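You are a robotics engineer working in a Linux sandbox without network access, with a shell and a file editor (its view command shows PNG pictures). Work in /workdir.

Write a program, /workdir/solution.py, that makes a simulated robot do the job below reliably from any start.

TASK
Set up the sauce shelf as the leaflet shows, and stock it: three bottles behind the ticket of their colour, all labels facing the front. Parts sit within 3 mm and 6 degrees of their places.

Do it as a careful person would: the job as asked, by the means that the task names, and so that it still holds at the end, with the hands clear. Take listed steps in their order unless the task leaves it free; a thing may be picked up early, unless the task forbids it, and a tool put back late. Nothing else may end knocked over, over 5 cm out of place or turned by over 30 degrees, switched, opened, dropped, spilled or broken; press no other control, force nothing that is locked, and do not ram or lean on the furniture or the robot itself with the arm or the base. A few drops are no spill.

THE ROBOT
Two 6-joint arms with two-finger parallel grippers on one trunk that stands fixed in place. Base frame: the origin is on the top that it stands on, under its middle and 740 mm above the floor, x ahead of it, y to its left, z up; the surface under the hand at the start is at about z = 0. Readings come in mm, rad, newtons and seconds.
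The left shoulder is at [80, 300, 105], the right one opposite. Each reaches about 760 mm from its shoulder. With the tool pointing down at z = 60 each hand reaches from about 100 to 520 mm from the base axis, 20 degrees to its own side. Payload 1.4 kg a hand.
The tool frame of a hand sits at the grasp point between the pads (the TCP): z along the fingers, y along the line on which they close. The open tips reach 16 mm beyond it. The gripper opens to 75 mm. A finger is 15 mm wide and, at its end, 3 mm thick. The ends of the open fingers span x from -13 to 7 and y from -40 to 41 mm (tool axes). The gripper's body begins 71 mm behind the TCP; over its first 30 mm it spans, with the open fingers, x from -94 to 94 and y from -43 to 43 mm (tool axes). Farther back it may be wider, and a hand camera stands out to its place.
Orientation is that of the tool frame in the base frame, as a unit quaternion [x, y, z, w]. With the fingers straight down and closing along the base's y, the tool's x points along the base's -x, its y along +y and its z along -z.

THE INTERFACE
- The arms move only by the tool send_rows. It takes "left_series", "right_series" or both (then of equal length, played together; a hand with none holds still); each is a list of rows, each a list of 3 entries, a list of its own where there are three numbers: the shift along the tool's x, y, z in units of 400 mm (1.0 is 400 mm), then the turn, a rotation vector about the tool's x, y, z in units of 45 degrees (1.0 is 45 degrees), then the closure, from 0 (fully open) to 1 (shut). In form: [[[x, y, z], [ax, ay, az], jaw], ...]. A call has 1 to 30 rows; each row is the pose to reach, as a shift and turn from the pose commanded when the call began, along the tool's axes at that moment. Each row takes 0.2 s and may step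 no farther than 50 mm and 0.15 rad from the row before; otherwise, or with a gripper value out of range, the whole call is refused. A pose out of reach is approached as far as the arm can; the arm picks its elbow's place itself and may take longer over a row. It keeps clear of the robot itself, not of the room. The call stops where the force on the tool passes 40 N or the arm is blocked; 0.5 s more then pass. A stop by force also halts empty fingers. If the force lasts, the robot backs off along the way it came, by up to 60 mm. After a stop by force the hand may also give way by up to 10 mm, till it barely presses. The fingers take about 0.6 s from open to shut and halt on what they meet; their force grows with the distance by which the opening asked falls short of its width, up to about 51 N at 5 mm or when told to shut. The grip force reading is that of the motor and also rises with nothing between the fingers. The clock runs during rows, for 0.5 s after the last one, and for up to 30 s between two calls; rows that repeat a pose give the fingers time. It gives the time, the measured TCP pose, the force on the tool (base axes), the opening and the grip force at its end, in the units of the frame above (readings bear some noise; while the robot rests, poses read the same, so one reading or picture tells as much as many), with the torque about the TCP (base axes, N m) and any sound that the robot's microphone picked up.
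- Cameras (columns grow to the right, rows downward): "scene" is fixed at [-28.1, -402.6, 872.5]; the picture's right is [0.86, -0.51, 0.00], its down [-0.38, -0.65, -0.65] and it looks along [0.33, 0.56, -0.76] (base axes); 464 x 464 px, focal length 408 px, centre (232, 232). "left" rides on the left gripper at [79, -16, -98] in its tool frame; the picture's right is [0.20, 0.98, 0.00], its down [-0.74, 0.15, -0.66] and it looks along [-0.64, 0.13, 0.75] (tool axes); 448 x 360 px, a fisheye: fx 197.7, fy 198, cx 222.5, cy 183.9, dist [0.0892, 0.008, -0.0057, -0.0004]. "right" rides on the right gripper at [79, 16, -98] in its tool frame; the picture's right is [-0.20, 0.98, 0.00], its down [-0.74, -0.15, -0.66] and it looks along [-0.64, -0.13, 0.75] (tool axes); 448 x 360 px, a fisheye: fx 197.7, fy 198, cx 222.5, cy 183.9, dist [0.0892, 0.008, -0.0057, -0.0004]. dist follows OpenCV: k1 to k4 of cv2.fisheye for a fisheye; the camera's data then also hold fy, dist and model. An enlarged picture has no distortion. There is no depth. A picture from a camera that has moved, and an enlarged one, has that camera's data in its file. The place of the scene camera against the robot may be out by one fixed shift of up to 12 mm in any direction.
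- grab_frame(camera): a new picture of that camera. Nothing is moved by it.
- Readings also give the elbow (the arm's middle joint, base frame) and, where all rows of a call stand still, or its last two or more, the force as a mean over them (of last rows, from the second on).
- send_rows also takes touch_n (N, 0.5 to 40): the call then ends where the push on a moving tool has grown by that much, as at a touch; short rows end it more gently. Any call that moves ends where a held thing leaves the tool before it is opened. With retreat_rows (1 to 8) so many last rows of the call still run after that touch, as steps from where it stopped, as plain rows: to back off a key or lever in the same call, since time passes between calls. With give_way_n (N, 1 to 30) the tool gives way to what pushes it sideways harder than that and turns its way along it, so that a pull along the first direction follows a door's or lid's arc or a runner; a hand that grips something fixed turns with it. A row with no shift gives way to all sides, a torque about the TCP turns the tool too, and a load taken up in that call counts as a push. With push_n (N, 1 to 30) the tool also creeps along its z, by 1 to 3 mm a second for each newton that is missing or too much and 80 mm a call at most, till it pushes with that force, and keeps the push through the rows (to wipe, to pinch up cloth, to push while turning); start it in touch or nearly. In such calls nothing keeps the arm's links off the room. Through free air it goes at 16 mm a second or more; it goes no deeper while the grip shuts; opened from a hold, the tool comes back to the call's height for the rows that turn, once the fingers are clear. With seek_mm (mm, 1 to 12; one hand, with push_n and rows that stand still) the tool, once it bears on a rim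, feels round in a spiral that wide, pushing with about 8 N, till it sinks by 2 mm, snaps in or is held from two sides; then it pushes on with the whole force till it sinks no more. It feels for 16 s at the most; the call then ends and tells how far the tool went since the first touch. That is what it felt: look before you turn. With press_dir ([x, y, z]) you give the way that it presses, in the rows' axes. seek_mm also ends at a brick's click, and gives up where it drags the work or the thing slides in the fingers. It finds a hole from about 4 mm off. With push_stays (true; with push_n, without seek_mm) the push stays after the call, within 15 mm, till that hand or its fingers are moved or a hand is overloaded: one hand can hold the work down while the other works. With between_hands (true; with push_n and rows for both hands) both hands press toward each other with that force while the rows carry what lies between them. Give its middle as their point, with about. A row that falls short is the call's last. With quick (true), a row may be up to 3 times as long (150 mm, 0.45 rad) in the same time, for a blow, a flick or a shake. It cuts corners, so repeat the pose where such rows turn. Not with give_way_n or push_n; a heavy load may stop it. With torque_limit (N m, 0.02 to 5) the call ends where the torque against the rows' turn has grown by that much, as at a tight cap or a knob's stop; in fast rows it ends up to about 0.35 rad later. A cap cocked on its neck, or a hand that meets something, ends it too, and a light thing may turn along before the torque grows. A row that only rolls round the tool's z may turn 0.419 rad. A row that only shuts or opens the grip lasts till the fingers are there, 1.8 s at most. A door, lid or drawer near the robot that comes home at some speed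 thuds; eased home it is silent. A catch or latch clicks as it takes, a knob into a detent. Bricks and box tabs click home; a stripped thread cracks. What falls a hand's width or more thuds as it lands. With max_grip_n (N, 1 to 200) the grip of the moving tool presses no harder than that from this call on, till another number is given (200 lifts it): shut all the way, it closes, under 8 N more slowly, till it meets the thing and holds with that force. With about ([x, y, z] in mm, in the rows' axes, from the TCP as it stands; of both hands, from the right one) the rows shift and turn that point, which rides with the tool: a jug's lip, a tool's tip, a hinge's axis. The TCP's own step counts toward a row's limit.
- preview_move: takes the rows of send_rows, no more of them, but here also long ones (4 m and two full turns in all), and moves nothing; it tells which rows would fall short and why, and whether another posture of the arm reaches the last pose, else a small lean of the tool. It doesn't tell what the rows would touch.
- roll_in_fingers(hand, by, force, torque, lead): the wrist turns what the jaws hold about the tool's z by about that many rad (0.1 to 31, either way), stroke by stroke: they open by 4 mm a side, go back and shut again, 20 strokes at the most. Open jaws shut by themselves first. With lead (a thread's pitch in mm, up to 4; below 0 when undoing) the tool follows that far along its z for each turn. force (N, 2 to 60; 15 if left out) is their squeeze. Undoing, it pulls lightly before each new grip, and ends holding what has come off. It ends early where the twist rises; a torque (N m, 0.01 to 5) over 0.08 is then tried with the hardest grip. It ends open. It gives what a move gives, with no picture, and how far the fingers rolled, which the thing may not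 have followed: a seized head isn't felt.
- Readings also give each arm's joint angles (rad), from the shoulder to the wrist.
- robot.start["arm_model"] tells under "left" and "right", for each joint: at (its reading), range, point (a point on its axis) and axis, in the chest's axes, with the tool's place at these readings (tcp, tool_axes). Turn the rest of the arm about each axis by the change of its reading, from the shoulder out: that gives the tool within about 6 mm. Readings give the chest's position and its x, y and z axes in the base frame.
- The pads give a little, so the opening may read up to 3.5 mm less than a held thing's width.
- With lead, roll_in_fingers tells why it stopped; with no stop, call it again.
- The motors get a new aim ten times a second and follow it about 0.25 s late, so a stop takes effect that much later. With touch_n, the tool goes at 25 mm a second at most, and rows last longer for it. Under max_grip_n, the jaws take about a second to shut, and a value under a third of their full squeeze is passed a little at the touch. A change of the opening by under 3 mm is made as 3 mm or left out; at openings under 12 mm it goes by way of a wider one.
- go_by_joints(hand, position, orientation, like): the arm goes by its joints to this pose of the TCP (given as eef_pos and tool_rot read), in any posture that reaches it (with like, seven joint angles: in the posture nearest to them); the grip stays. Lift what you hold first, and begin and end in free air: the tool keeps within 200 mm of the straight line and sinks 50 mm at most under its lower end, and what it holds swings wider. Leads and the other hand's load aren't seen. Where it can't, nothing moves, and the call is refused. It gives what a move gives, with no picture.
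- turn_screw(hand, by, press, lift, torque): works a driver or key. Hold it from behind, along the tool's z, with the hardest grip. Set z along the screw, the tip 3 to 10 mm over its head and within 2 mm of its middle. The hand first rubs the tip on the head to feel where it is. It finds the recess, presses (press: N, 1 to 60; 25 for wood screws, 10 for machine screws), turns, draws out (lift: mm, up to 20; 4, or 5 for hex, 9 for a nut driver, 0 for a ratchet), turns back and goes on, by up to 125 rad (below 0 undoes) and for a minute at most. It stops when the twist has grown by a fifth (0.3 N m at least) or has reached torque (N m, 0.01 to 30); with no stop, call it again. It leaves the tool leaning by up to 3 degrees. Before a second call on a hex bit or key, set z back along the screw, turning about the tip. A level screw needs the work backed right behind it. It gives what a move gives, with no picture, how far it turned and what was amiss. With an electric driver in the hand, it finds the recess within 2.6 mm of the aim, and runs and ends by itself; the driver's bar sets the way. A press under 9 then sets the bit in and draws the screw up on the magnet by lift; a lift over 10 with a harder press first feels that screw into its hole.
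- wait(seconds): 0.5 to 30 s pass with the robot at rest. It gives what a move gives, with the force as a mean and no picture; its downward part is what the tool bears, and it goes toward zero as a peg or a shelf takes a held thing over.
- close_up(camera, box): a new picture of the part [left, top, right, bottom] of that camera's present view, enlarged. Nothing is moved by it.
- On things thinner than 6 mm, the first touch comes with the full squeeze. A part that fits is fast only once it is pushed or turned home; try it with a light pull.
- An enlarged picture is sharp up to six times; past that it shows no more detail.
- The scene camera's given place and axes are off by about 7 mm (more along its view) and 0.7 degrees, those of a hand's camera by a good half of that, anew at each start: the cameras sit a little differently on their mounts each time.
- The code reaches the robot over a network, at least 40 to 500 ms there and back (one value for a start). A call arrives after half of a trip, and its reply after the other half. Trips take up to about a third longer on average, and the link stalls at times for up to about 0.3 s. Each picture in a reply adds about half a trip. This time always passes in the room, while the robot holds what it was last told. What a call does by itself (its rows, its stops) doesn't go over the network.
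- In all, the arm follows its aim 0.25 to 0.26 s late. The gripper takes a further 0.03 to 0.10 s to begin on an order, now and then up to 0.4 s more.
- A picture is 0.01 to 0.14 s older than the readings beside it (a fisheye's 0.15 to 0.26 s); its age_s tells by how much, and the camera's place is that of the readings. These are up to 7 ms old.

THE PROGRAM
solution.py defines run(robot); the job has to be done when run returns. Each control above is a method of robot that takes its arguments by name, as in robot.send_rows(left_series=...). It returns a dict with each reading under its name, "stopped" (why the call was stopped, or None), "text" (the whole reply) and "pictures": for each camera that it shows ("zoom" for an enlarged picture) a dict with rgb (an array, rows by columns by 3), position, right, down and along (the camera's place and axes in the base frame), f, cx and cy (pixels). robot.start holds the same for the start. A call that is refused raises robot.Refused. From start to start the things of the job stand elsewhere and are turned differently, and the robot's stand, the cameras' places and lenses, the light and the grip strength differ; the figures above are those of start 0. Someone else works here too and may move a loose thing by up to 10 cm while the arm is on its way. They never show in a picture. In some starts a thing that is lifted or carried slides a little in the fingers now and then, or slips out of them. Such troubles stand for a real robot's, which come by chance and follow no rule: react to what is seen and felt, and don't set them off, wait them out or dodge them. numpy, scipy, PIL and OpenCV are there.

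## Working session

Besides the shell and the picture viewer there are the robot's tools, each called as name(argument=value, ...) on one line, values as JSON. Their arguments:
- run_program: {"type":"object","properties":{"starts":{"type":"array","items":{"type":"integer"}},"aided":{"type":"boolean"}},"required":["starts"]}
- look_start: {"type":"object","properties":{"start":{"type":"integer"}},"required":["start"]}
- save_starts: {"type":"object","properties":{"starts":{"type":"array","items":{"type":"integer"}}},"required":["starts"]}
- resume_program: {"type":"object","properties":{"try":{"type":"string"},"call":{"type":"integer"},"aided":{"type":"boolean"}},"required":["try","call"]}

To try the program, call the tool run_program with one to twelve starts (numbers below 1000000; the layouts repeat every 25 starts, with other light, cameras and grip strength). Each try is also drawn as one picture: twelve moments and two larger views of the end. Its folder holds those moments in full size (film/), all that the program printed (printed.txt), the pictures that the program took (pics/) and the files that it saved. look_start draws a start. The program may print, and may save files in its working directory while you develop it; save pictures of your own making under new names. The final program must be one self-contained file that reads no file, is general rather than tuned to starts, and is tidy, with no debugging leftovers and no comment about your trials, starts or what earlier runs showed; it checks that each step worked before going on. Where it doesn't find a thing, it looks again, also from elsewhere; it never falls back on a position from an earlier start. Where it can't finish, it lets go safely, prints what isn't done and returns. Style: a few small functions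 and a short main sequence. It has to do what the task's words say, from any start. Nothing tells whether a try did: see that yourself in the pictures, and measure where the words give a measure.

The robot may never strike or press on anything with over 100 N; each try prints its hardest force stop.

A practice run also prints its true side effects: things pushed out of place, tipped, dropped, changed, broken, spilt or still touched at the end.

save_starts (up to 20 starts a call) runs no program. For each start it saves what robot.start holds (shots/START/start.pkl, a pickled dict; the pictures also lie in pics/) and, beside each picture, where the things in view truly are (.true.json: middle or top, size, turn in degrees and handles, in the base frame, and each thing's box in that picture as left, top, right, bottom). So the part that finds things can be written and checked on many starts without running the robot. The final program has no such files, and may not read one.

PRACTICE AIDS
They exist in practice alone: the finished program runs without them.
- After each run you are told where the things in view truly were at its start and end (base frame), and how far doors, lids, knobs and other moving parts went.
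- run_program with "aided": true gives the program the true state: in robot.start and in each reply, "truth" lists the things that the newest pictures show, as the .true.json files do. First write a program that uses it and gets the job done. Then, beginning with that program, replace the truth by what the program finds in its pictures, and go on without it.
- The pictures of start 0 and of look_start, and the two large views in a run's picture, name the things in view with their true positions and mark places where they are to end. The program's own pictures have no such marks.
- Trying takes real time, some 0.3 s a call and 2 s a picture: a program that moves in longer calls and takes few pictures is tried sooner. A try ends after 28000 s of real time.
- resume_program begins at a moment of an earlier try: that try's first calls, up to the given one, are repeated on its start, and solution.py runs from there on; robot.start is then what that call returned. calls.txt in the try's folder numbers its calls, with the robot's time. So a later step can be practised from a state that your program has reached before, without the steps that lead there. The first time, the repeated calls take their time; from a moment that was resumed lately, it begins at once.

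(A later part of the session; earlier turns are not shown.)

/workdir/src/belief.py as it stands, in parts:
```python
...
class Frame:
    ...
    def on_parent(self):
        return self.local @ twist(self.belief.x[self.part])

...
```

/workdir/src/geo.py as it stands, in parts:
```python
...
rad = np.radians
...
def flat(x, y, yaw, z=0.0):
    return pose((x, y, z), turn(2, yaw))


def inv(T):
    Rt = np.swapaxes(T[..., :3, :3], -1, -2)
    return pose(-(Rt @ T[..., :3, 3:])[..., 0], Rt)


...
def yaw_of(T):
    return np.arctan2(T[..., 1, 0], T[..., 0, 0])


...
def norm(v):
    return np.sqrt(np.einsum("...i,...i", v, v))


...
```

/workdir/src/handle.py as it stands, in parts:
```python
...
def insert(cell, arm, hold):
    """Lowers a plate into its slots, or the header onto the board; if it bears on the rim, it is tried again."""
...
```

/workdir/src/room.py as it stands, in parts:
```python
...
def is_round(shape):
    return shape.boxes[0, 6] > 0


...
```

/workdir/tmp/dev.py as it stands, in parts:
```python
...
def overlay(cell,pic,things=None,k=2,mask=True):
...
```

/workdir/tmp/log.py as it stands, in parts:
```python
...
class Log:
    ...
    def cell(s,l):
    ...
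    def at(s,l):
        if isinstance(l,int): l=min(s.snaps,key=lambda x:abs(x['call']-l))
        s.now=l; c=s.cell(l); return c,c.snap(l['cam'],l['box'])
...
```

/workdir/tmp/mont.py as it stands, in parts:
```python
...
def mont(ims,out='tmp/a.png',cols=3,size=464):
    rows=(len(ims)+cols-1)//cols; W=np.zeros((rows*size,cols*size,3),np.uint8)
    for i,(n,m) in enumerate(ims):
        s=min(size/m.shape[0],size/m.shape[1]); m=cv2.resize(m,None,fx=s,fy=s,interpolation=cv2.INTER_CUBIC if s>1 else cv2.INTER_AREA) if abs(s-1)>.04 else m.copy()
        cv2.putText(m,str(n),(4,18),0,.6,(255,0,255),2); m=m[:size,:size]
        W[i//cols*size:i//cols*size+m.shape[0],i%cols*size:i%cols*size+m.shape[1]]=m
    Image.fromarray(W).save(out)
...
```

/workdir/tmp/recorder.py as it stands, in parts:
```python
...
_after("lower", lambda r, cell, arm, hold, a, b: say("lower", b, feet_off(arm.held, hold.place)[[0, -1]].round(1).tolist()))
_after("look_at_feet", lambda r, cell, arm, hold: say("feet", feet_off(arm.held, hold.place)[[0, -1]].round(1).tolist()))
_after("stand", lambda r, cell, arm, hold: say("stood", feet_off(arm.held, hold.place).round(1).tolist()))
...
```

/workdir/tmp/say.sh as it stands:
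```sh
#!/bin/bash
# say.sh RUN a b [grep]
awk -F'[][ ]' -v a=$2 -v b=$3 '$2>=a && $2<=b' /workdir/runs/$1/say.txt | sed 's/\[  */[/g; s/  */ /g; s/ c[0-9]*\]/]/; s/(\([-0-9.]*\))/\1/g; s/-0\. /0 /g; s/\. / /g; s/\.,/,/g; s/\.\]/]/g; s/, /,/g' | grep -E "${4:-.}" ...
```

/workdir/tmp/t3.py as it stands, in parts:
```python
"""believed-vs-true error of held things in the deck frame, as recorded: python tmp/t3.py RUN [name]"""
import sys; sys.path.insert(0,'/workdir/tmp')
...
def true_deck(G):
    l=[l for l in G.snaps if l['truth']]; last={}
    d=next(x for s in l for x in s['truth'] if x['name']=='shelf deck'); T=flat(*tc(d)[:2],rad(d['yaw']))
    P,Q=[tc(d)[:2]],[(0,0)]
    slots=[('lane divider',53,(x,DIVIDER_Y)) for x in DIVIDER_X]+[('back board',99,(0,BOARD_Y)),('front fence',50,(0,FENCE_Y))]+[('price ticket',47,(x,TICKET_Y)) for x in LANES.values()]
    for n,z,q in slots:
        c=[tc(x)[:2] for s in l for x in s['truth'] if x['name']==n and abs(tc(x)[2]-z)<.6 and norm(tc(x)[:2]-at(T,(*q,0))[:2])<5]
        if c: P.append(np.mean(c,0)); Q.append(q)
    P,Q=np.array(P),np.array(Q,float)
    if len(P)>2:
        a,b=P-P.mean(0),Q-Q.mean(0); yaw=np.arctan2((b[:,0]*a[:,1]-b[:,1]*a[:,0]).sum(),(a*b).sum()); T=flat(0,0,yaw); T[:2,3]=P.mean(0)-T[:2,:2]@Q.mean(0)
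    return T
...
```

View /workdir/tmp/a.png

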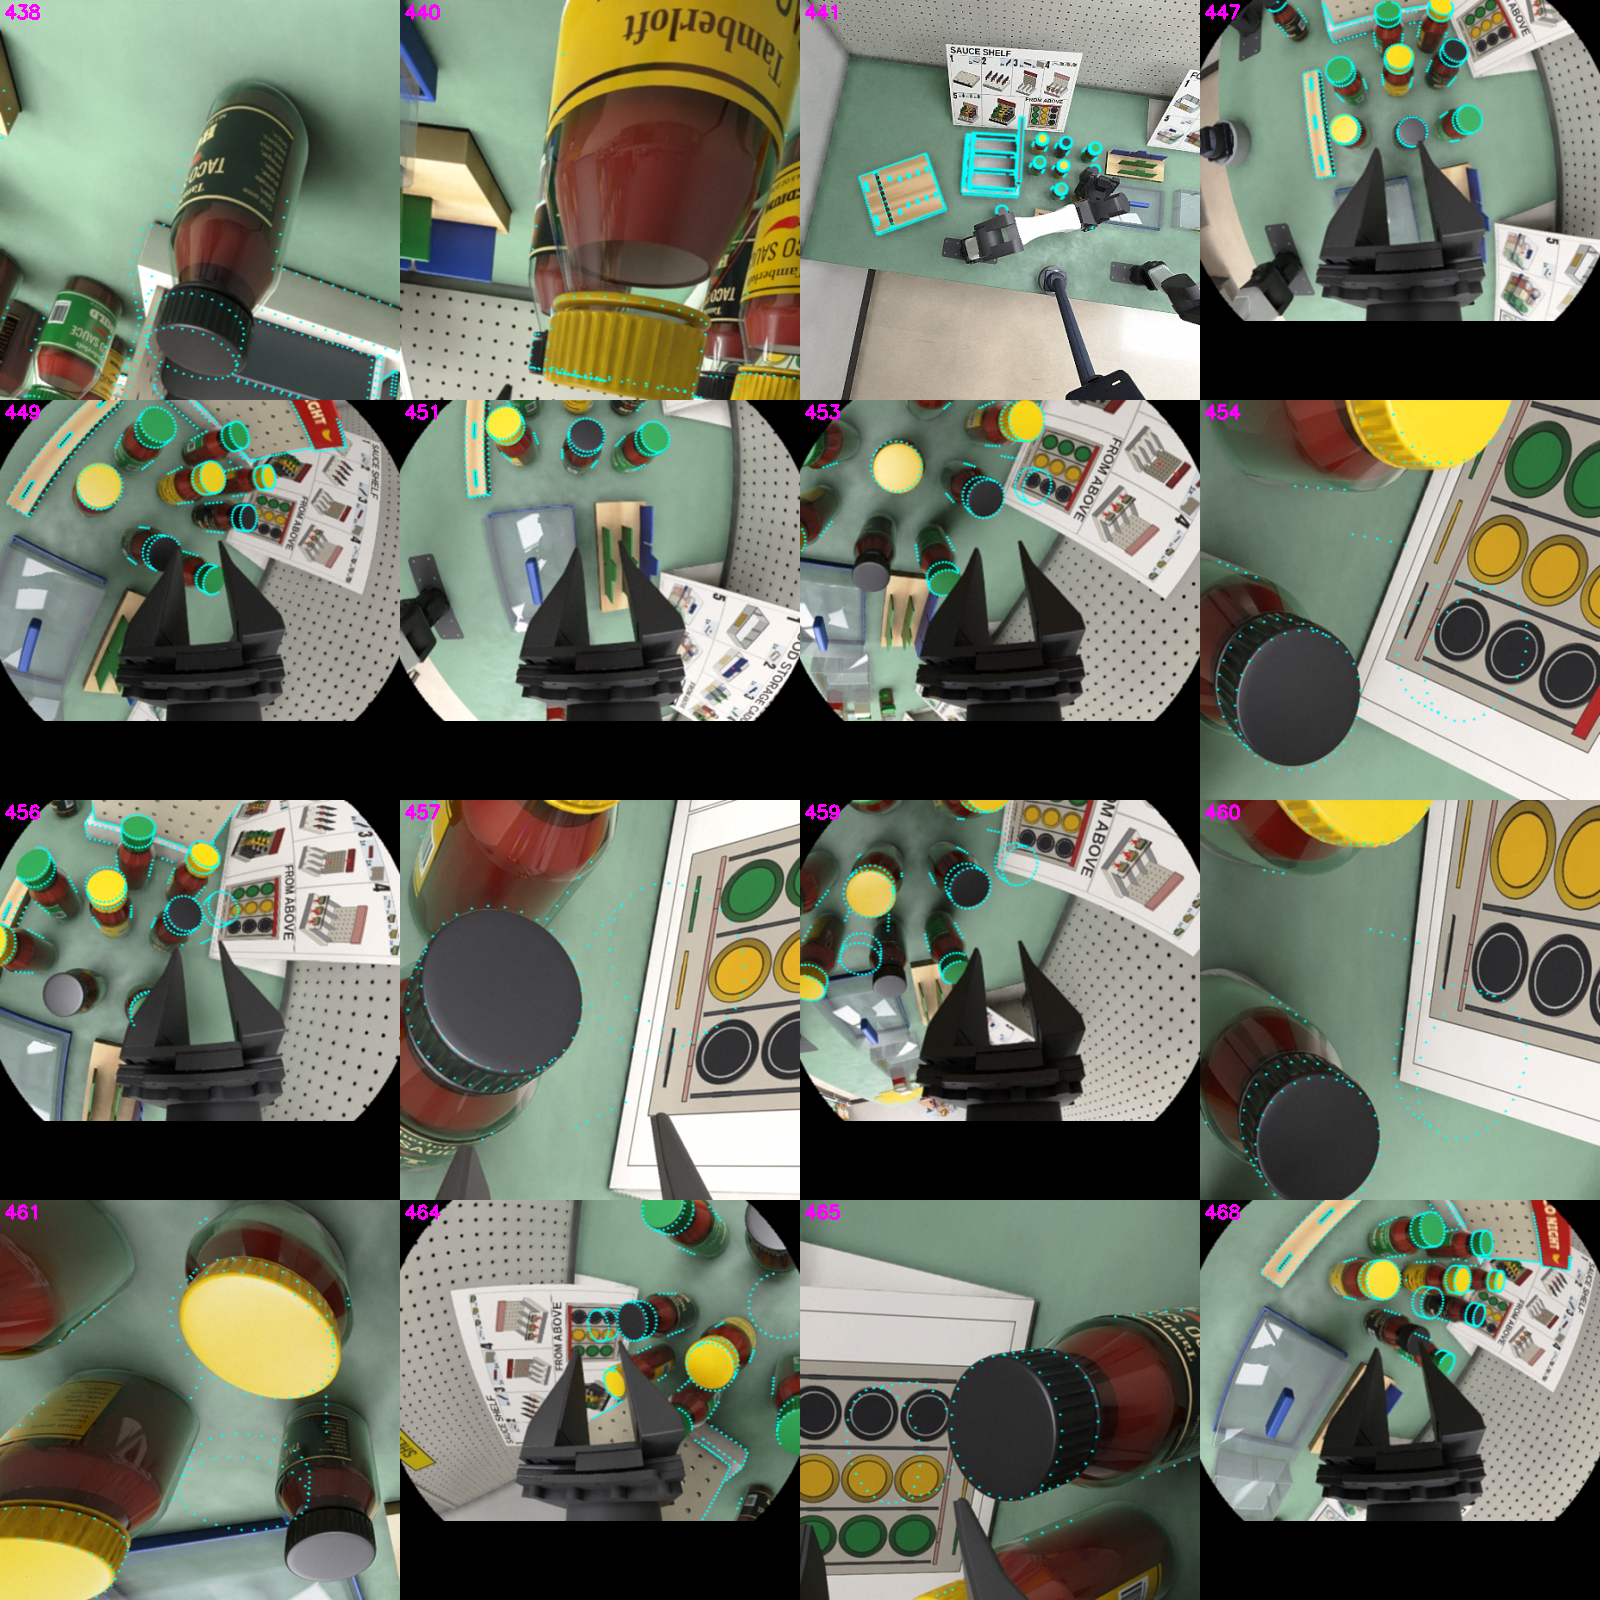

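```bash
cd /workdir && cat tmp/t3.py | head -30; cat > tmp/w1.py <<'EOF'
"""per let_go of a bottle: true local pose just before release, just after, and believed"""
import sys; sys.path.insert(0,'/workdir/tmp')
from log import *
def things(l):
    th=l['truth']; return th['things'] if isinstance(th,dict) else th
for run in sys.argv[1:]:
    G=Log(run); d=None
    for l in G.snaps:
        for t in things(l) or []:
            if t['name']=='shelf deck': d=t
    D=flat(*d['centre'][:2],rad(d['yaw']))
    prev=None
    for l in G.snaps:
        if 'look_at_feet' in l['by']: prev=l
        if 'let_go' in l['by'] and l['by'][-2]=='glance' and prev:
            c=G.cell(l); cp=G.cell(prev); held=[a.held for a in cp.arms.values() if a.held]
            if held and is_round(held[0].shape):
                i=cp.things.index(held[0]); 
                nxt=[m for m in G.L if 'state' in m and m['call']>=l['call'] and m is not l][0]
                b=G.cell(nxt); bb=b.things[i]
                if bb.parent is None: continue
                def true(m,p):
                    o=[(at(inv(D),t['centre']),t['yaw']-d['yaw']) for t in things(m) if 'bottle' in t['name']]
                    o=min(o,key=lambda o:norm(o[0][:2]-p[:2])); return np.r_[o[0],(o[1]+180)%360-180].round(1) if norm(o[0][:2]-p[:2])<25 else None
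                p=bb.on_parent[:3,3]
                print(run[4:],l['call'],bb.shape.name[:3],'hover true',true(prev,p),'after true',true(l,p),'believed',p[:2].round(1),round(np.degrees(yaw_of(bb.on_parent)),1))
            prev=None
EOF
python tmp/w1.py 024_start3 024_start17 024_start9 024_start21 2>&1 | sed 's/  */ /g'
```

```text
"""believed-vs-true error of held things in the deck frame, as recorded: python tmp/t3.py RUN [name]"""
import sys; sys.path.insert(0,'/workdir/tmp')
from log import *
NAMES={'divider':'lane divider','board':'back board','header':'header sign','fence':'front fence','ticket':'price ticket','bottle':'sauce bottle'}
def centre(t):
    B=t.shape.boxes; lo,hi=(B[:,:3]-B[:,3:6]).min(0),(B[:,:3]+B[:,3:6]).max(0); return (lo+hi)/2
def tc(x): return np.array(x.get('centre',x.get('middle')),float)
def true_deck(G):
    l=[l for l in G.snaps if l['truth']]; last={}
    d=next(x for s in l for x in s['truth'] if x['name']=='shelf deck'); T=flat(*tc(d)[:2],rad(d['yaw']))
    P,Q=[tc(d)[:2]],[(0,0)]
    slots=[('lane divider',53,(x,DIVIDER_Y)) for x in DIVIDER_X]+[('back board',99,(0,BOARD_Y)),('front fence',50,(0,FENCE_Y))]+[('price ticket',47,(x,TICKET_Y)) for x in LANES.values()]
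    for n,z,q in slots:
        c=[tc(x)[:2] for s in l for x in s['truth'] if x['name']==n and abs(tc(x)[2]-z)<.6 and norm(tc(x)[:2]-at(T,(*q,0))[:2])<5]
        if c: P.append(np.mean(c,0)); Q.append(q)
    P,Q=np.array(P),np.array(Q,float)
    if len(P)>2:
        a,b=P-P.mean(0),Q-Q.mean(0); yaw=np.arctan2((b[:,0]*a[:,1]-b[:,1]*a[:,0]).sum(),(a*b).sum()); T=flat(0,0,yaw); T[:2,3]=P.mean(0)-T[:2,:2]@Q.mean(0)
    return T
def error(c,t,truth,D):
    """believed minus true centre in the thing's axes"""
    bel=inv(c.deck.T)@t.T; p=at(bel,centre(t)); cands=[at(inv(D),tc(x)) for x in truth or [] if NAMES[kind(t)] in x['name']]
    if not cands: return None
    q=min(cands,key=lambda q:norm(q-p))
    return ((p-q)@bel[:3,:3],q) if norm(p-q)<15 else None
if __name__=='__main__':
    G=Log(sys.argv[1]); D=true_deck(G); S=[l for l in G.L if 'state' in l]
    for l,n in zip(S,S[1:]):
        if l['kind']=='mark': print('--',l['call'])
        if l['kind']!='snap': continue
start3 539 yel hover true [ 0.1 58.2 100. -1. ] after true [ 0.3 61.2 95. -1. ] believed [-1.2 53.6] -1.6
start3 585 yel hover true [ 1.2 60.1 99. -1. ] after true [-0.7 60.3 95. -1. ] believed [-1.5 53.7] -0.9
start3 674 gre hover true [-63.7 63.8 97. -3. ] after true [-62.9 60.7 95. -4. ] believed [-64.2 48. ] -0.4
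start3 715 gre hover true [-62.2 57.6 97. -3. ] after true [-63.1 58.7 95. -3. ] believed [-64.4 58.4] 0.1
start3 771 bla hover true None after true None believed [65. 59.4] -0.2
start3 846 gre hover true [-66.2 11.8 98. -1. ] after true [-66.1 12.8 95. -1. ] believed [-65.9 4. ] -0.3
start3 891 gre hover true [-65.2 11.7 99. 1. ] after true [-62.2 12.5 95. 1. ] believed [-62.6 5.1] -0.5
start3 965 bla hover true [ 65.9 7.3 100. -88. ] after true [ 63.7 5.5 95. -89. ] believed [63.9 5.4] -0.2
start3 1025 yel hover true [-0.3 8.1 98. 0. ] after true [-1.3 8.1 95. 0. ] believed [-0.2 7. ] -0.1
start3 1132 gre hover true [-64. -42.6 99. -1. ] after true [-65.9 -42.4 95. -1. ] believed [-65.3 -44.4] -1.0
start3 1232 bla hover true None after true None believed [ 65.1 -43.4] 37.3
start3 1331 bla hover true None after true None believed [ 62.4 -44.4] 20.9
start3 1433 bla hover true None after true None believed [ 67.2 -41.1] 41.9
start3 1493 bla hover true None after true None believed [ 63. -45.5] 0.3
start17 356 gre hover true [-64.5 59.7 96. 0. ] after true [-64.8 58.7 95. -1. ] believed [-63.5 58.4] 0.3
start17 383 yel hover true [-0.9 58.9 96. -2. ] after true [-0.3 57.6 95. -3. ] believed [ 1. 57.8] 0.3
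start17 408 bla hover true None after true None believed [67.3 59.9] 1.1
start17 436 bla hover true None after true None believed [67. 58.9] 0.8
start17 457 yel hover true [ 0.6 10.4 100. -1. ] after true [ 5.4 11.9 95. -1. ] believed [4.8 9.9] 0.1
start17 481 gre hover true [-65.3 7.8 98. -2. ] after true [-63. 11.2 95. -2. ] believed [-62.9 8.1] -0.2
start17 506 yel hover true [-0.9 12. 95. -1. ] after true [ 0. 11.7 95. -1. ] believed [0.3 9.1] 0.3
start17 529 bla hover true None after true None believed [64.1 6.1] -0.3
start17 551 bla hover true None after true None believed [ 66.4 -43.7] -0.9
start17 591 yel hover true [ -0.3 -44.6 100. -1. ] after true [ -0.3 -44.6 95. -2. ] believed [ -0.5 -44.8] 0.6
start17 629 gre hover true [-65.7 -43.1 95. -2. ] after true [-65.4 -42.2 95. -2. ] believed [-64.9 -43.4] -0.8
start17 703 bla hover true None after true None believed [62.7 7.6] -0.2
start9 499 bla hover true None after true None believed [62.7 59.3] 0.1
start9 523 yel hover true [-1.1 60. 96. 2. ] after true [ 0.8 61.1 95. 3. ] believed [-1.4 59.1] -0.6
start9 546 gre hover true [-65. 55.7 95. 1. ] after true [-65.2 59.7 95. 0. ] believed [-66. 58.8] -0.3
start9 569 bla hover true None after true None believed [62.2 8.9] -0.3
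start9 590 gre hover true [-62.5 7.7 96. 2. ] after true [-65.6 9.6 95. 2. ] believed [-65.2 7.8] 0.3
start9 613 yel hover true [-0.4 8. 96. 2. ] after true [ 0.5 9. 95. 2. ] believed [0.7 7.9] -0.7
start9 665 bla hover true None after true None believed [ 61.9 -43.8] -0.3
start9 687 gre hover true [-64.8 -43.5 95. 0. ] after true [-64.9 -42.5 95. 0. ] believed [-63.8 -44.8] 0.3
start9 710 yel hover true [ -3.6 -45.3 97. 0. ] after true [ -5.8 -41.4 95. -1. ] believed [ -3. -41.9] -0.7
start9 735 yel hover true [ 1.2 -42. 98. 2. ] after true [ 1.2 -42. 95. 2. ] believed [ 0.7 -43.1] -0.5
start21 496 bla hover true None after true None believed [62.9 58.2] 0.0
start21 520 yel hover true [ 0.9 59.1 99. 0. ] after true [ 1.8 61.2 95. 0. ] believed [ 2. 61.] -0.2
start21 545 yel hover true [ 0.9 59.1 100. 0. ] after true [ 1.9 60.2 95. 0. ] believed [ 1.8 60.2] -0.3
start21 567 gre hover true [-63.2 58.8 99. 0. ] after true [-62.3 60.8 95. 0. ] believed [-61.6 60.5] -0.0
start21 593 gre hover true [-64.2 59.7 99. 0. ] after true [-63.2 59.8 95. 0. ] believed [-63.4 60.4] -0.5
start21 615 bla hover true None after true None believed [63.8 7.7] -0.8
start21 639 gre hover true [-62.5 7.7 98. -1. ] after true [-62.5 8.7 95. 0. ] believed [-63.2 8.5] -0.6
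start21 659 yel hover true [-0.4 7. 99. -1. ] after true [ 0.6 8. 95. -1. ] believed [-1.2 8. ] 0.3
start21 680 yel hover true [ 0.3 -44. 99. -1. ] after true [ 3.2 -41.9 95. -1. ] believed [ 3.7 -42.7] -0.8
start21 706 yel hover true [ -1.7 -43.2 99. 0. ] after true [ 0.3 -44. 95. 0. ] believed [ 1.3 -44.3] 0.1
start21 730 gre hover true [-66.8 -43.6 95. 1. ] after true [-66.9 -42.6 95. 2. ] believed [-66. -45.] 0.4
start21 753 bla hover true None after true None believed [ 64.1 -43.8] 0.3
```

```bash
cd /workdir && cat src/shapes.py
```

```text
from geo import *

# A shape has boxes (middle, half size, corner radius) that fill it, samples of its edges
# (point, direction, two face normals, kind) and spots (point, colour, weight) of known colour.
Shape = namedtuple("Shape", "name boxes edges spots")
SHARP, SMOOTH, RIM = 0, 1, 2
WHITE, WOOD, RED, DARK, GREEN, YELLOW, BENCH, HOLE = range(8)
UP = np.array([0.0, 0.0, 1.0])


def box(low, high, radius=0.0):
    return [*np.add(low, high) / 2, *np.subtract(high, low) / 2, radius]


def spots(colour, weight, xs, ys, zs):
    points = list(itertools.product(xs, ys, zs))
    return [[*p, colour, weight / len(points)] for p in points]


def edge(a, b, n1, n2, kind, step):
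    length = norm(b - a)
    count = max(1, round(length / step))
    return [[*(a + (b - a) * (i + 0.5) / count), *(b - a) / length, *n1, *n2, kind] for i in range(count)]


def prism(corners, low, high, step, axes=np.eye(3)):
    """Edges of an anticlockwise outline that is drawn out along the third of the axes."""
    points, along = np.asarray(corners, float) @ axes[:2], axes[2]
    sides = np.roll(points, -1, 0) - points
    normals = np.cross(sides / norm(sides)[:, None], along)
    rows = []
    for a, side, n, before in zip(points, sides, normals, np.roll(normals, 1, 0)):
        rows += edge(a + low * along, a + side + low * along, n, -along, SHARP, step)
        rows += edge(a + high * along, a + side + high * along, n, along, SHARP, step)
        if np.cross(before, n) @ along > 0:
            kind = SMOOTH if before @ n > 0.8 else SHARP
            rows += edge(a + low * along, a + high * along, before, n, kind, min(step, (high - low) / 2))
    return rows


def rectangle(x0, y0, x1, y1):
    return [(x0, y0), (x1, y0), (x1, y1), (x0, y1)]


def arc(x, y, radius, angles):
    return [(x + radius * np.cos(a), y + radius * np.sin(a)) for a in rad(angles)]


def slotted(name, x, y0, y1, top, slots, colours):
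    """A block with slots (x, y, length, width) in its top."""
    edges = prism(rectangle(-x, y0, x, y1), 0, top, 9)
    for sx, sy, length, width in slots:
        rim = np.c_[rectangle(sx - length / 2, sy - width / 2, sx + length / 2, sy + width / 2), [top] * 4]
        for a, b in zip(rim, np.roll(rim, -1, 0)):
            edges += edge(a, b, UP, np.cross(b - a, UP) / norm(b - a), RIM, max(3.5, norm(b - a) / 10))
    return Shape(name, np.array([box((-x, y0, 0), (x, y1, top))]), np.array(edges), np.array(colours))


UPRIGHT = np.array([[1.0, 0, 0], [0, 0, 1], [0, -1, 0]])


def plate(name, half, thick, height, tabs, tab_half, tab, colours, corner=0.0, rail=0.0):
    """An upright plate; its origin is in the middle of the edge that it rests on."""
    foot = [(x + dx * tab_half, -dz * tab) for x in tabs for dx, dz in ((-1, 0), (-1, 1), (1, 1), (1, 0))]
    top = [(half, height - rail), (-half, height - rail)]
    if corner:
        top = arc(half - corner, height - corner, corner, [0, 22, 45, 68, 90])
        top += [(-x, z) for x, z in top[::-1]]
    edges = prism([(-half, 0)] + foot + [(half, 0)] + top, -thick / 2, thick / 2, min(6, half / 8), UPRIGHT)
    edges = [e for e in edges if (e[2] > 3 - tab or not tab) and not (rail and e[2] >= height - rail)]
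    if rail:
        edges += prism(rectangle(-half, height - rail, half, height), -2, 2, 6, UPRIGHT)
    boxes = [box((-half, -thick / 2, 0), (half, thick / 2, height))]
    boxes += [box((x - tab_half, -thick / 2, -tab), (x + tab_half, thick / 2, 0)) for x in tabs]
    return Shape(name, np.array(boxes), np.array(edges), np.array(colours))


def ticket(name, colour):
    return plate(name + " ticket", 24, 3, 34, [0], 12, 12, spots(colour, 1, (-18, -9, 0, 9, 18), [0], [31]), corner=3)


def bottle(name, colour):
    around = np.arange(0, 360, 12)
    body = [e for e in prism(arc(0, 0, 25, around), 20, 70, 10) if e[12] == SMOOTH]
    edges = body + prism(arc(0, 0, CAP_RADIUS, around), 103, 118.3, 4)
    colours = spots(colour, 1, (-10, 0, 10), (-10, 0, 10), [118]) + spots(RED, 0.3, [0], [0], (76, 84))
    colours += [[x, y, 118, colour, -0.08] for x, y in arc(0, 0, 27, np.arange(0, 360, 30))]
    boxes = [box((-r, -r, low), (r, r, high), r) for r, low, high in ((25, 0, 84), (22, 84, 96), (CAP_RADIUS, 96, 118))]
    return Shape(name + " bottle", np.array(boxes), np.array(edges), np.array(colours))


def leaflet():
    slope = pose(R=turn(0, -LEAFLET_LEAN))
    edges = prism(rectangle(-210, 0, 210, 297), -1, 1, 15, UPRIGHT @ slope[:3, :3].T)
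    printed = spots(WHITE, 1, np.linspace(-200, 200, 9), [0], (10, 135, 288))
    printed += spots(WHITE, 0.5, (-200, -100, 48, 200), [0], (40, 100, 170))
    printed += spots(GREEN, 0.2, [92], [0], (45, 70, 95)) + spots(YELLOW, 0.2, [124], [0], (45, 70, 95))
    colours = [[*at(slope, s[:3]), *s[3:]] for s in printed]
    colours += spots(WHITE, -1, np.linspace(-200, 200, 9), [-14], [0])
    colours += spots(BENCH, 0.3, (-228, 228), (5, 25), [0])
    steps = np.linspace(0, 297, 11)[:, None] * slope[:3, 2]
    boxes = [box((-212, a[1], 0), (212, 200, b[2])) for a, b in zip(steps, steps[1:])]
    return Shape("leaflet", np.array(boxes), np.array(edges), np.array(colours))


CAP_RADIUS, LEAFLET_LEAN = 18.7, rad(35)
DECK_TOP, RACK_TOP, HOLDER_TOP, POCKET = 36.0, 31.0, 19.0, 14.0
LANES = {"green": -64.0, "yellow": 0.0, "black": 64.0}
HUES = {"green": GREEN, "yellow": YELLOW, "black": DARK}
DIVIDER_X, DIVIDER_Y, BOARD_Y, FENCE_Y, TICKET_Y = (-96.0, -32.0, 32.0, 96.0), 7.5, 88.7, -73.0, -92.3
ROWS_Y = (58.5, 7.0, -44.5)
IN_RACK = {"divider": (-112.0, -78.0, -44.0, -10.0), "fence": 24.5, "header": 65.5, "board": 109.5}
IN_HOLDER = (-78.0, 0.0, 78.0)

DECK_SLOTS = ([(x, DIVIDER_Y + y, 4, 15) for x in DIVIDER_X for y in (-50, 50)]
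              + [(x, y, *size) for x in (-64, 64) for y, size in ((BOARD_Y, (33, 6)), (FENCE_Y, (17, 4)))]
              + [(x, TICKET_Y, 25, 4) for x in LANES.values()])
DECK = slotted("deck", 110, -102.5, 102.5, DECK_TOP, DECK_SLOTS,
               spots(WHITE, 1, (-103, -50, 0, 50, 103), (-82, -20, 30, 96), [DECK_TOP])
               + spots(WHITE, -0.4, (-124, 124), (-80, -30, 30, 80), [DECK_TOP])
               + spots(WHITE, -0.4, (-90, -30, 30, 90), (-116, 116), [DECK_TOP])
               + [[x, y, DECK_TOP, HOLE, 0.06] for x, y, _, _ in DECK_SLOTS])
RACK = slotted("rack", 109.3, -126, 125, RACK_TOP,
               [(x, y, 15, 4) for x in (-50, 50) for y in IN_RACK["divider"]]
               + [(x, IN_RACK[part], *size) for x in (-64, 64) for part, size in (("fence", (17, 4)), ("board", (33, 6)))]
               + [(0, IN_RACK["header"], 205, 13)],
               spots(WOOD, 1, (-102, 102), (-118, -80, -40, 0, 88, 118), [RACK_TOP])
               + spots(WOOD, 0.3, (-50, 0, 50), [-120], [RACK_TOP])
               + spots(WOOD, -0.5, (-135, 135), (-110, -50, 10, 70), [16])
               + spots(WOOD, -0.3, (-80, 0, 80), [-150], [16]))
HOLDER = slotted("holder", 105.5, -16, 16, HOLDER_TOP, [(x, 0, 25, 4) for x in IN_HOLDER],
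                 spots(WOOD, 1, (-100, -45, -33, 33, 45, 100), (-9, 0, 9), [HOLDER_TOP])
                 + spots(BENCH, 0.6, (-100, -39, 39, 100), (-40, 40), [10])
                 + spots(BENCH, 0.3, (-120, 120), [0], [10]))
DIVIDER = plate("divider", 76, 3, 46, (-50, 50), 7, 12, spots(DARK, 0.2, (-65, -30, 0, 30, 65), [0], (15, 35)), corner=10)
FENCE = plate("fence", 100, 3, 40, (-64, 64), 8, 12, spots(RED, 0.2, (-90, -45, 0, 45, 90), [0], [38]), rail=5)
BOARD = plate("board", 97, 5, 150, (-64, 64), 16, 24, spots(BENCH, -0.3, (-85, 0, 85), [0], (60, 135)))
HEADER = plate("header", 102, 12, 50, [], 0, 0, spots(RED, 0.5, (-92, -45, 0, 45, 92), [0], [48]))
TICKETS = {name: ticket(name, colour) for name, colour in HUES.items()}
ANY_TICKET = plate("ticket", 24, 3, 34, [0], 12, 12, spots(WOOD, -0.3, (-15, 0, 15), [0], [28]) + spots(BENCH, -0.3, (-15, 0, 15), [0], [28]), corner=3)
BOTTLES = {name: bottle(name, colour) for name, colour in HUES.items()}
LEAFLET = leaflet()
WEIGHTS = {"divider": 0.3, "fence": 0.3, "board": 1.2, "header": 0.8, **{b.name: 2.5 for b in BOTTLES.values()}}
```

```bash
cd /workdir && python tmp/log.py 024_start3 531,538,539,665,673,674,964,965 4 440; tmp/say.sh 024_start3 523 557 | cut -c1-130
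```

```text
[523 1218s] HELD gap 37.1 [-0.8 0.2 -1.1 -0.2 -0.2 0.4]
[527 1227s] locate deck ok [(250,0.71),(251,0.69)] [0.1 0.8 -0.2] [-0.2 0.2 -0.5]
[528 1227s] locate yellow bottle ok [(28,0.86),(28,0.89)] [-0.2 -0.7 -0.8] [-0.3 0.2 0 ]
[530 1234s] swoop [[0.1,146.3,3.1],[0.1,146.4,3.4]] [-3 -6 3 -3 2 -2]
[531 1234s] locate deck ok [(161,0.76)] [-0.3 -1.2 0.5] [0 0 0.1]
[531 1234s] locate yellow bottle ok [(26,0.92),(26,0.92)] [-0.1 0.1 -0.1] [0.1 0.1 0 ]
[531 1234s] feet [[0.5,-3.2,2.6],[0.5,-3.2,2.8]]
[532 1238s] swoop [[-0.0,150.1,4.8],[-0.0,149.9,4.5]] [-2 -3 4 -6 -2 4]
[533 1238s] locate deck ok [(155,0.68)] [0.3 -0.1 0.1] [0 -0.1 0 ]
[533 1238s] locate yellow bottle ok [(27,0.96),(26,0.96)] [0 -0.2 0.1] [-0.1 0 0 ]
[533 1238s] feet [[-0.3,-0.8,4.8],[-0.3,-1.0,4.4]]
[534 1241s] lower -4.0 [[-1.8,2.7,0.7],[-1.8,2.2,0.0]]
[534 1241s] stood [[-1.8,2.7,0.7],[-1.8,2.2,0.0]]
[538 1246s] locate deck NO [(18,0.56)] [0 0 -0] [0 0 0]
[539 1246s] locate yellow bottle ok [(58,0.88),(58,0.98)] [1.8 -5.9 0.1] [0.4 -0.3 -0.9]
[539 1246s] SITS yellow bottle [-1.2 -4.9 0 0.1 0 -1.6]
[539 1246s] MARK
[543 1268s] locate black bottle ok [(62,0.92),(62,0.92)] [-2.9 3.3 1 ] [0.2 -0.1 0.1]
[546 1276s] locate black bottle ok [(56,1.0),(56,1.0)] [0.7 -0.7 3.5] [0.5 -0.2 -5.1]
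[549 1285s] locate black bottle ok [(35,1.0),(35,1.0)] [-0.6 0.7 -0.9] [-0.2 0.2 -0.6]
[552 1295s] locate black bottle ok [(62,0.96),(62,0.98)] [0.2 2.8 2.9] [0.6 -0.2 -3.1]
[555 1304s] locate black bottle ok [(53,0.93),(53,0.91)] [1.1 0.6 0.4] [-0.2 -0.3 1 ]
[557 1310s] locate black bottle ok [(32,0.95),(32,0.84)] [-0.9 -2 -1.6] [-0.4 0.4 -0.6]
[557 1310s] PLAN yellow bottle [('l',0.73,([0,0,114]),50,37,([-39,66])),('l',0.92,([0,0,114]),50,37,([-39,66]))]
```

View /workdir/tmp/a.png

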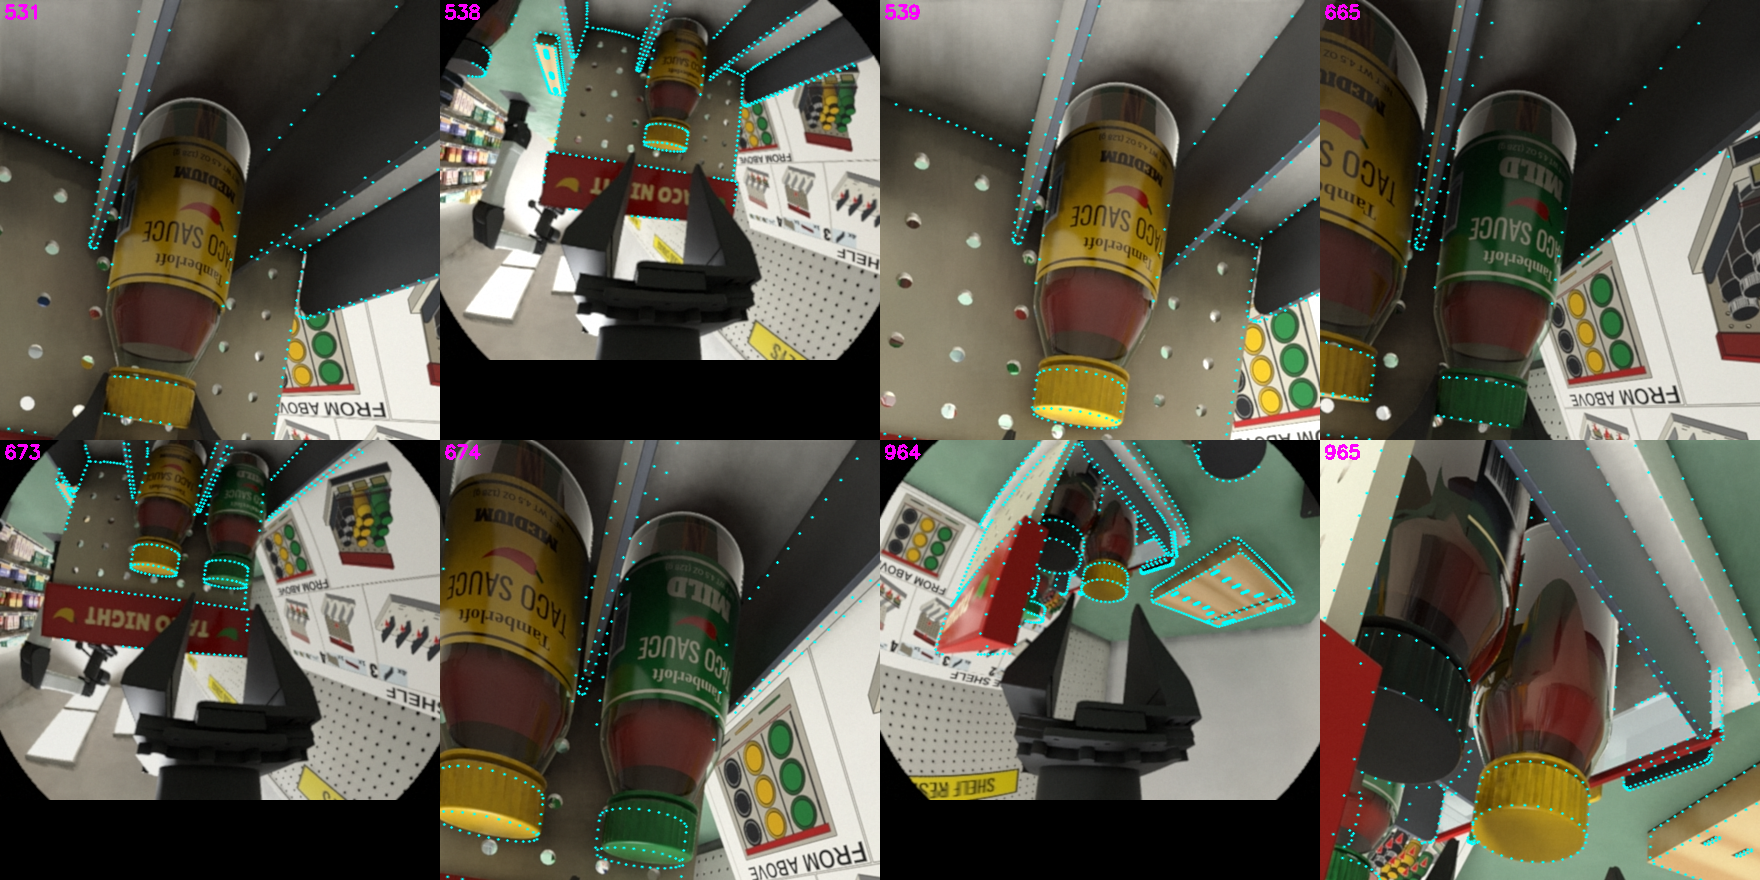

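```bash
cd /workdir && cat tmp/calls.py | head -20; echo 24; tmp/say.sh 024_start24 474 490 | cut -c1-150; echo 4; tmp/say.sh 024_start4 450 466| cut -c1-150; echo 9;  tmp/say.sh 024_start9 212 224| cut -c1-150;  tmp/say.sh 024_start9 614 640| cut -c1-150; tmp/say.sh 024_start9 740 760| cut -c1-150
```

```text
"""per call: commanded vs read: RUN a b"""
import sys; sys.path.insert(0,'/workdir/tmp')
from log import *
G=Log(sys.argv[1])
for n in range(int(sys.argv[2]),int(sys.argv[3])+1):
    c=G.calls.get(n)
    if not c or c['name'] not in('send_rows','go_by_joints'): continue
    r=c['reply']; s=c['args'].get('hand') or ('left' if 'left_series' in c['args'] else 'right'); rows=c['args'].get(s+'_series',[])
    print(n,s[0],len(rows),'last',(np.array(rows[-1][0])*400).round(0) if rows else '','pos',r[s+'_eef_pos'],'F',r[s+'_wrist_force'],'gap',r[s+'_finger_gap'],'q',joints_of(s,r[s+'_joint angles']).round(2))
24
[474 861s] locate deck ok [(61,0.82)] [0.4 -0.3 0.7] [0.1 -0.1 -0.1]
[475 861s] locate black bottle ok [(62,0.93),(62,0.93)] [0.1 -1.4 -0.5] [-0.1 0 0.2]
[475 861s] SITS black bottle [0.7 0 -0.2 0 0 0.2]
[475 861s] MARK
[475 861s] PLAN green bottle [('l',0.88,([0,0,114]),30,37,([0,24])),('l',0.98,([0,0,114]),30,37,([-39,66]))]
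[477 869s] locate green bottle ok [(62,0.94),(62,1.0)] [2.2 3.1 -0.5] [0.1 -0.3 -1.2]
[479 874s] HELD gap 37.0 [-0.4 -1.3 0.3 -0.2 0.2 -0.1]
[483 882s] locate deck ok [(741,0.7),(748,0.7)] [-1.5 0.7 -0.6] [0 0.1 0.1]
[484 882s] locate green bottle ok [(39,0.9),(37,0.94)] [-4.1 -4.6 3.6] [-1.2 1.1 0 ]
[486 887s] SETBACK the left arm stopped short (held back)
[489 891s] MARK
[489 891s] PLAN green bottle [('l',1.0,([2,2,111]),32,37,([0,0])),('l',0.98,([2,2,111]),32,37,([0,140])),('l',0.96,([0,0,114]),35,37,([0,140])),('l',0
4
[450 838s] locate black bottle ok [(42,0.83),(42,0.88)] [-1.7 1.3 -0.7] [0 0.3 0.4]
[450 838s] SITS black bottle [-0.2 0.8 -0.2 0 0 0.3]
[450 838s] MARK
[450 838s] PLAN green bottle [('l',0.97,([0,0,114]),35,37,([0,140])),('l',0.97,([0,0,114]),35,37,([-39,66]))]
[454 860s] locate green bottle ok [(62,0.88),(62,0.88)] [1.4 0.6 0.9] [0 -0.3 0.5]
[456 865s] HELD gap 37.0 [0.5 -0.5 -0.3 0.2 0.1 0 ]
[460 874s] locate deck ok [(777,0.92),(776,0.92)] [0.5 -1.5 -0.7] [-0.4 -0.2 0.4]
[461 874s] locate green bottle ok [(38,0.87),(39,0.94)] [-3.9 -0.1 1.3] [-0.1 1.2 0 ]
[463 879s] SETBACK the left arm stopped short (held back)
[466 883s] MARK
[466 883s] PLAN green bottle [('l',1.0,([2,0,113]),36,37,([0,0])),('l',0.97,([2,0,113]),36,37,([0,140])),('l',0.95,([0,0,114]),35,37,([0,140])),('l',0
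9
[213 402s] locate rack ok [(171,0.93),(170,0.94)] [-2 3.1 -0.9] [0.6 0.1 -0.1]
[214 402s] locate header ok [(22,0.94),(22,0.88)] [0 0 -0] [-0.1 0.1 0 ]
[216 407s] HELD gap 11.2 [-1.3 -0.9 -0.3 0.1 -0.1 0.2]
[220 415s] locate board NO [(0,0.0),(0,0.0)] [0 0 -0] [0 0 -0]
[221 415s] locate deck NO [(22,0.53),(19,0.57)] [0 0 -0] [0 0 -0]
[221 415s] SETBACK the deck is not where it was
[615 1241s] locate black bottle ok [(62,0.99),(62,0.97)] [-1.9 -1.1 -4 ] [-0.4 0.5 -0.7]
[618 1247s] HELD gap 37.0 [-0.8 -1 0.5 -0.2 -0.2 -0.3]
[622 1255s] locate deck ok [(709,0.68),(709,0.67)] [-1.5 -0.2 1.1] [0 0.2 0.2]
[623 1255s] locate black bottle ok [(39,0.92),(39,0.95)] [-0.5 3.8 0.8] [1.2 0.1 -0.1]
[625 1262s] swoop [[123.8,61.1,39.3],[123.7,61.3,35.9]] [4 20 20 -1 20 -15]
[626 1262s] locate deck ok [(429,0.75)] [-0.7 -1.1 -0.5] [-0.1 0 0.2]
[626 1262s] locate black bottle ok [(41,0.38),(40,0.84)] [1.5 -11.5 0.1] [-6.5 -0.9 0 ]
[626 1262s] feet [[-2.0,1.6,39.0],[-2.1,1.8,36.4]]
[628 1268s] SETBACK the right arm stopped short (held back)
[631 1272s] MARK
[631 1272s] PLAN black bottle [('r',1.0,([1,-2,113]),35,37,([0,0])),('r',0.59,([1,-2,113]),35,37,([-14,66]))]
[633 1278s] locate deck ok [(592,0.6),(592,0.61)] [-1 0.3 0.9] [0 0.2 0.1]
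[634 1278s] locate black bottle ok [(41,0.53),(38,0.91)] [4.9 -25.5 4 ] [-12.5 -2.4 -0.1]
[634 1278s] SETBACK the black bottle or its place has shifted
[636 1282s] MARK
[636 1282s] PLAN black bottle [('r',1.0,([0,-1,112]),48,37,([0,0])),('r',0.98,([0,-1,112]),48,37,([0,140])),('r',0.95,([0,0,114]),30,37,([0,140])),('r
[638 1285s] locate black bottle ok [(40,0.52),(39,0.91)] [0.2 1.5 -0.9] [-1.9 -0.4 -0.2]
[640 1293s] lower -4.0 [[-2.6,-0.4,1.4],[-2.6,-0.4,0.7]]
[640 1293s] stood [[-2.6,-0.4,1.4],[-2.6,-0.4,0.7]]
[740 1495s] locate header ok [(61,0.78),(61,0.77)] [-0.3 -0.7 0.4] [-0.2 0.3 0.4]
[741 1495s] locate deck ok [(345,0.5),(349,0.55)] [-1.9 -3.7 -0.4] [-0.1 0 0.2]
[751 1511s] locate board ok [(78,0.53),(85,0.78)] [0.8 -2.8 -4.5] [-3 0.8 -0.1]
[752 1511s] locate header ok [(77,0.69),(78,0.7)] [0.7 -0.2 0.2] [0 0 -0.1]
[753 1511s] locate deck ok [(387,0.38),(398,0.54)] [0.1 5.1 -1.3] [-0.1 0 -0.1]
[757 1519s] SETBACK the right arm stopped short (held back)
```

```bash
cd /workdir && python tmp/calls.py 024_start24 482 488 | sed 's/  */ /g'; python tmp/calls.py 024_start4 460 465| sed 's/  */ /g'; python tmp/calls.py 024_start9 622 628| sed 's/  */ /g'; python tmp/calls.py 024_start9 740 760| sed 's/  */ /g'; cat > tmp/mm.py <<'EOF'
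"""montage from several runs: mm.py RUN:call,call RUN:call ... [cols size raw]"""
import sys; sys.path.insert(0,'/workdir/tmp')
from log import *
ims=[]; opt=[a for a in sys.argv[1:] if ':' not in a]; cols,size=(int(opt[0]),int(opt[1])) if opt else (4,440)
for a in sys.argv[1:]:
    if ':' in a:
        r,cs=a.split(':'); G=Log(r)
        for n in map(int,cs.split(',')):
            l=min(G.snaps,key=lambda x:abs(x['call']-n)); c,p=G.at(l); ims.append((l['call'],p.rgb if len(opt)>2 else overlay(c,p,k=max(1,size//440),mask=False)))
mont(ims,'/workdir/tmp/a.png',cols=cols,size=size)
EOF
python tmp/mm.py 024_start24:483,484,487 024_start4:461 024_start9:220,221,622,623,626,629,741,753
```

```text
482 l 15 last [ -1. 323. -107.] pos [271.5, 251.7, 219.6] F [2.4, -1.8, 0.7] gap 37.0 q [-0.11 -0.44 1.82 1.26 -0.24 -0.36]
485 l 12 last [ 3. 28. 67.] pos [319.5, 244.8, 193.1] F [-6.2, 0.1, 10.8] gap 37.0 q [-0.06 -0.42 1.98 0.95 -0.34 -0.38]
486 l 0 last pos [318.4, 243.3, 196.8] F [-2.9, 1.3, -0.4] gap 37.0 q [-0.06 -0.43 1.98 0.95 -0.34 -0.38]
488 r 1 last [0. 0. 0.] pos [184.4, -493.7, 277.6] F [0.4, -0.8, 1.3] gap 56.1 q [-1. -0.3 1.48 1.42 0.01 0. ]
462 l 12 last [29. 35. 53.] pos [338.3, 250.2, 194.4] F [-6.3, 3.2, 15.2] gap 37.0 q [ 0.09 -0.15 1.75 1.27 -0.69 -1.21]
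463 l 0 last pos [337.4, 250.8, 197.4] F [-0.2, 3.0, 4.8] gap 37.0 q [ 0.09 -0.15 1.74 1.28 -0.69 -1.2 ]
465 r 1 last [0. 0. 0.] pos [184.2, -494.2, 280.5] F [0.0, -0.4, 0.3] gap 56.1 q [-1. -0.31 1.48 1.42 -0. 0. ]
624 r 10 last [ 20. -13. 52.] pos [233.5, 48.7, 206.0] F [-0.6, 1.6, 13.1] gap 37.0 q [ 1.21 0.17 1.37 1.17 -0.46 -1.06]
625 r 10 last [-0. -2. 6.] pos [240.2, 49.7, 204.2] F [-0.9, 1.1, 12.2] gap 37.0 q [ 1.2 0.16 1.39 1.14 -0.48 -1.05]
627 r 10 last [14. -0. 7.] pos [242.4, 54.4, 201.2] F [0.3, -0.3, 12.8] gap 37.0 q [ 1.26 0.13 1.49 1.03 -0.63 -1.09]
628 r 0 last pos [245.2, 52.4, 203.6] F [0.0, 4.3, 4.0] gap 37.0 q [ 1.26 0.13 1.48 1.04 -0.64 -1.09]
742 r 9 last [ 4. 9. 52.] pos [367.0, 100.8, 243.9] F [-3.2, -3.7, -3.1] gap 27.1 q [0.76 0.24 1.43 0.46 0.62 0.44]
743 r 1 last [0. 0. 0.] pos [368.1, 101.8, 243.6] F [-3.8, -2.5, -0.5] gap 11.2 q [0.76 0.25 1.43 0.46 0.62 0.44]
744 r 2 last [ 0. -4. 0.] pos [369.5, 102.7, 244.2] F [1.8, -1.2, 1.2] gap 11.2 q [0.76 0.26 1.41 0.47 0.62 0.44]
745 r 1 last [ 1. -3. -0.] pos [371.4, 101.1, 243.6] F [-3.6, -3.5, -0.4] gap 11.2 q [0.75 0.26 1.41 0.47 0.62 0.44]
746 r 1 last [-1. -1. 1.] pos [372.3, 101.6, 243.4] F [-7.1, -6.7, 0.0] gap 11.2 q [0.75 0.26 1.41 0.47 0.63 0.44]
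747 r 1 last [ 2. 3. -3.] pos [371.9, 101.6, 243.9] F [-0.7, -0.7, -0.1] gap 11.2 q [0.75 0.26 1.41 0.47 0.63 0.44]
748 r 1 last [0. 0. 0.] pos [372.1, 101.4, 243.9] F [-0.1, 0.0, -0.2] gap 19.1 q [0.75 0.26 1.41 0.47 0.63 0.44]
749 r 8 last [ -3. -2. -54.] pos [369.7, 58.8, 264.6] F [3.5, 3.0, 1.3] gap 19.1 q [0.67 0.17 1.42 0.6 0.69 0.5 ]
750 r 4 last [ 2. -1. 4.] pos [368.0, 56.5, 267.6] F [-4.3, -1.0, -2.6] gap 27.1 q [0.66 0.17 1.4 0.62 0.71 0.5 ]
754 r 10 last [ 5. -11. 51.] pos [382.3, 98.2, 255.4] F [-3.5, -4.1, 0.1] gap 27.1 q [0.7 0.29 1.36 0.46 0.72 0.41]
755 r 2 last [14. -0. 4.] pos [384.5, 99.8, 254.6] F [-4.0, -2.9, 1.5] gap 27.1 q [0.7 0.3 1.35 0.47 0.71 0.4 ]
756 r 2 last [14. 2. 3.] pos [384.4, 101.8, 254.5] F [0.9, 0.9, 6.9] gap 27.1 q [0.71 0.3 1.35 0.46 0.71 0.4 ]
757 r 0 last pos [384.2, 102.3, 257.4] F [1.4, -0.2, 0.1] gap 27.1 q [0.7 0.3 1.35 0.45 0.72 0.4 ]
759 l 1 last [0. 0. 0.] pos [185.0, 495.7, 282.7] F [0.0, 0.1, -2.3] gap 56.8 q [ 1. -0.3 1.46 1.42 -0.01 -0.01]
760 r 1 last [0. 0. 0.] pos [384.5, 102.2, 257.4] F [0.2, -0.5, 1.5] gap 39.3 q [0.7 0.3 1.35 0.45 0.72 0.4 ]
```

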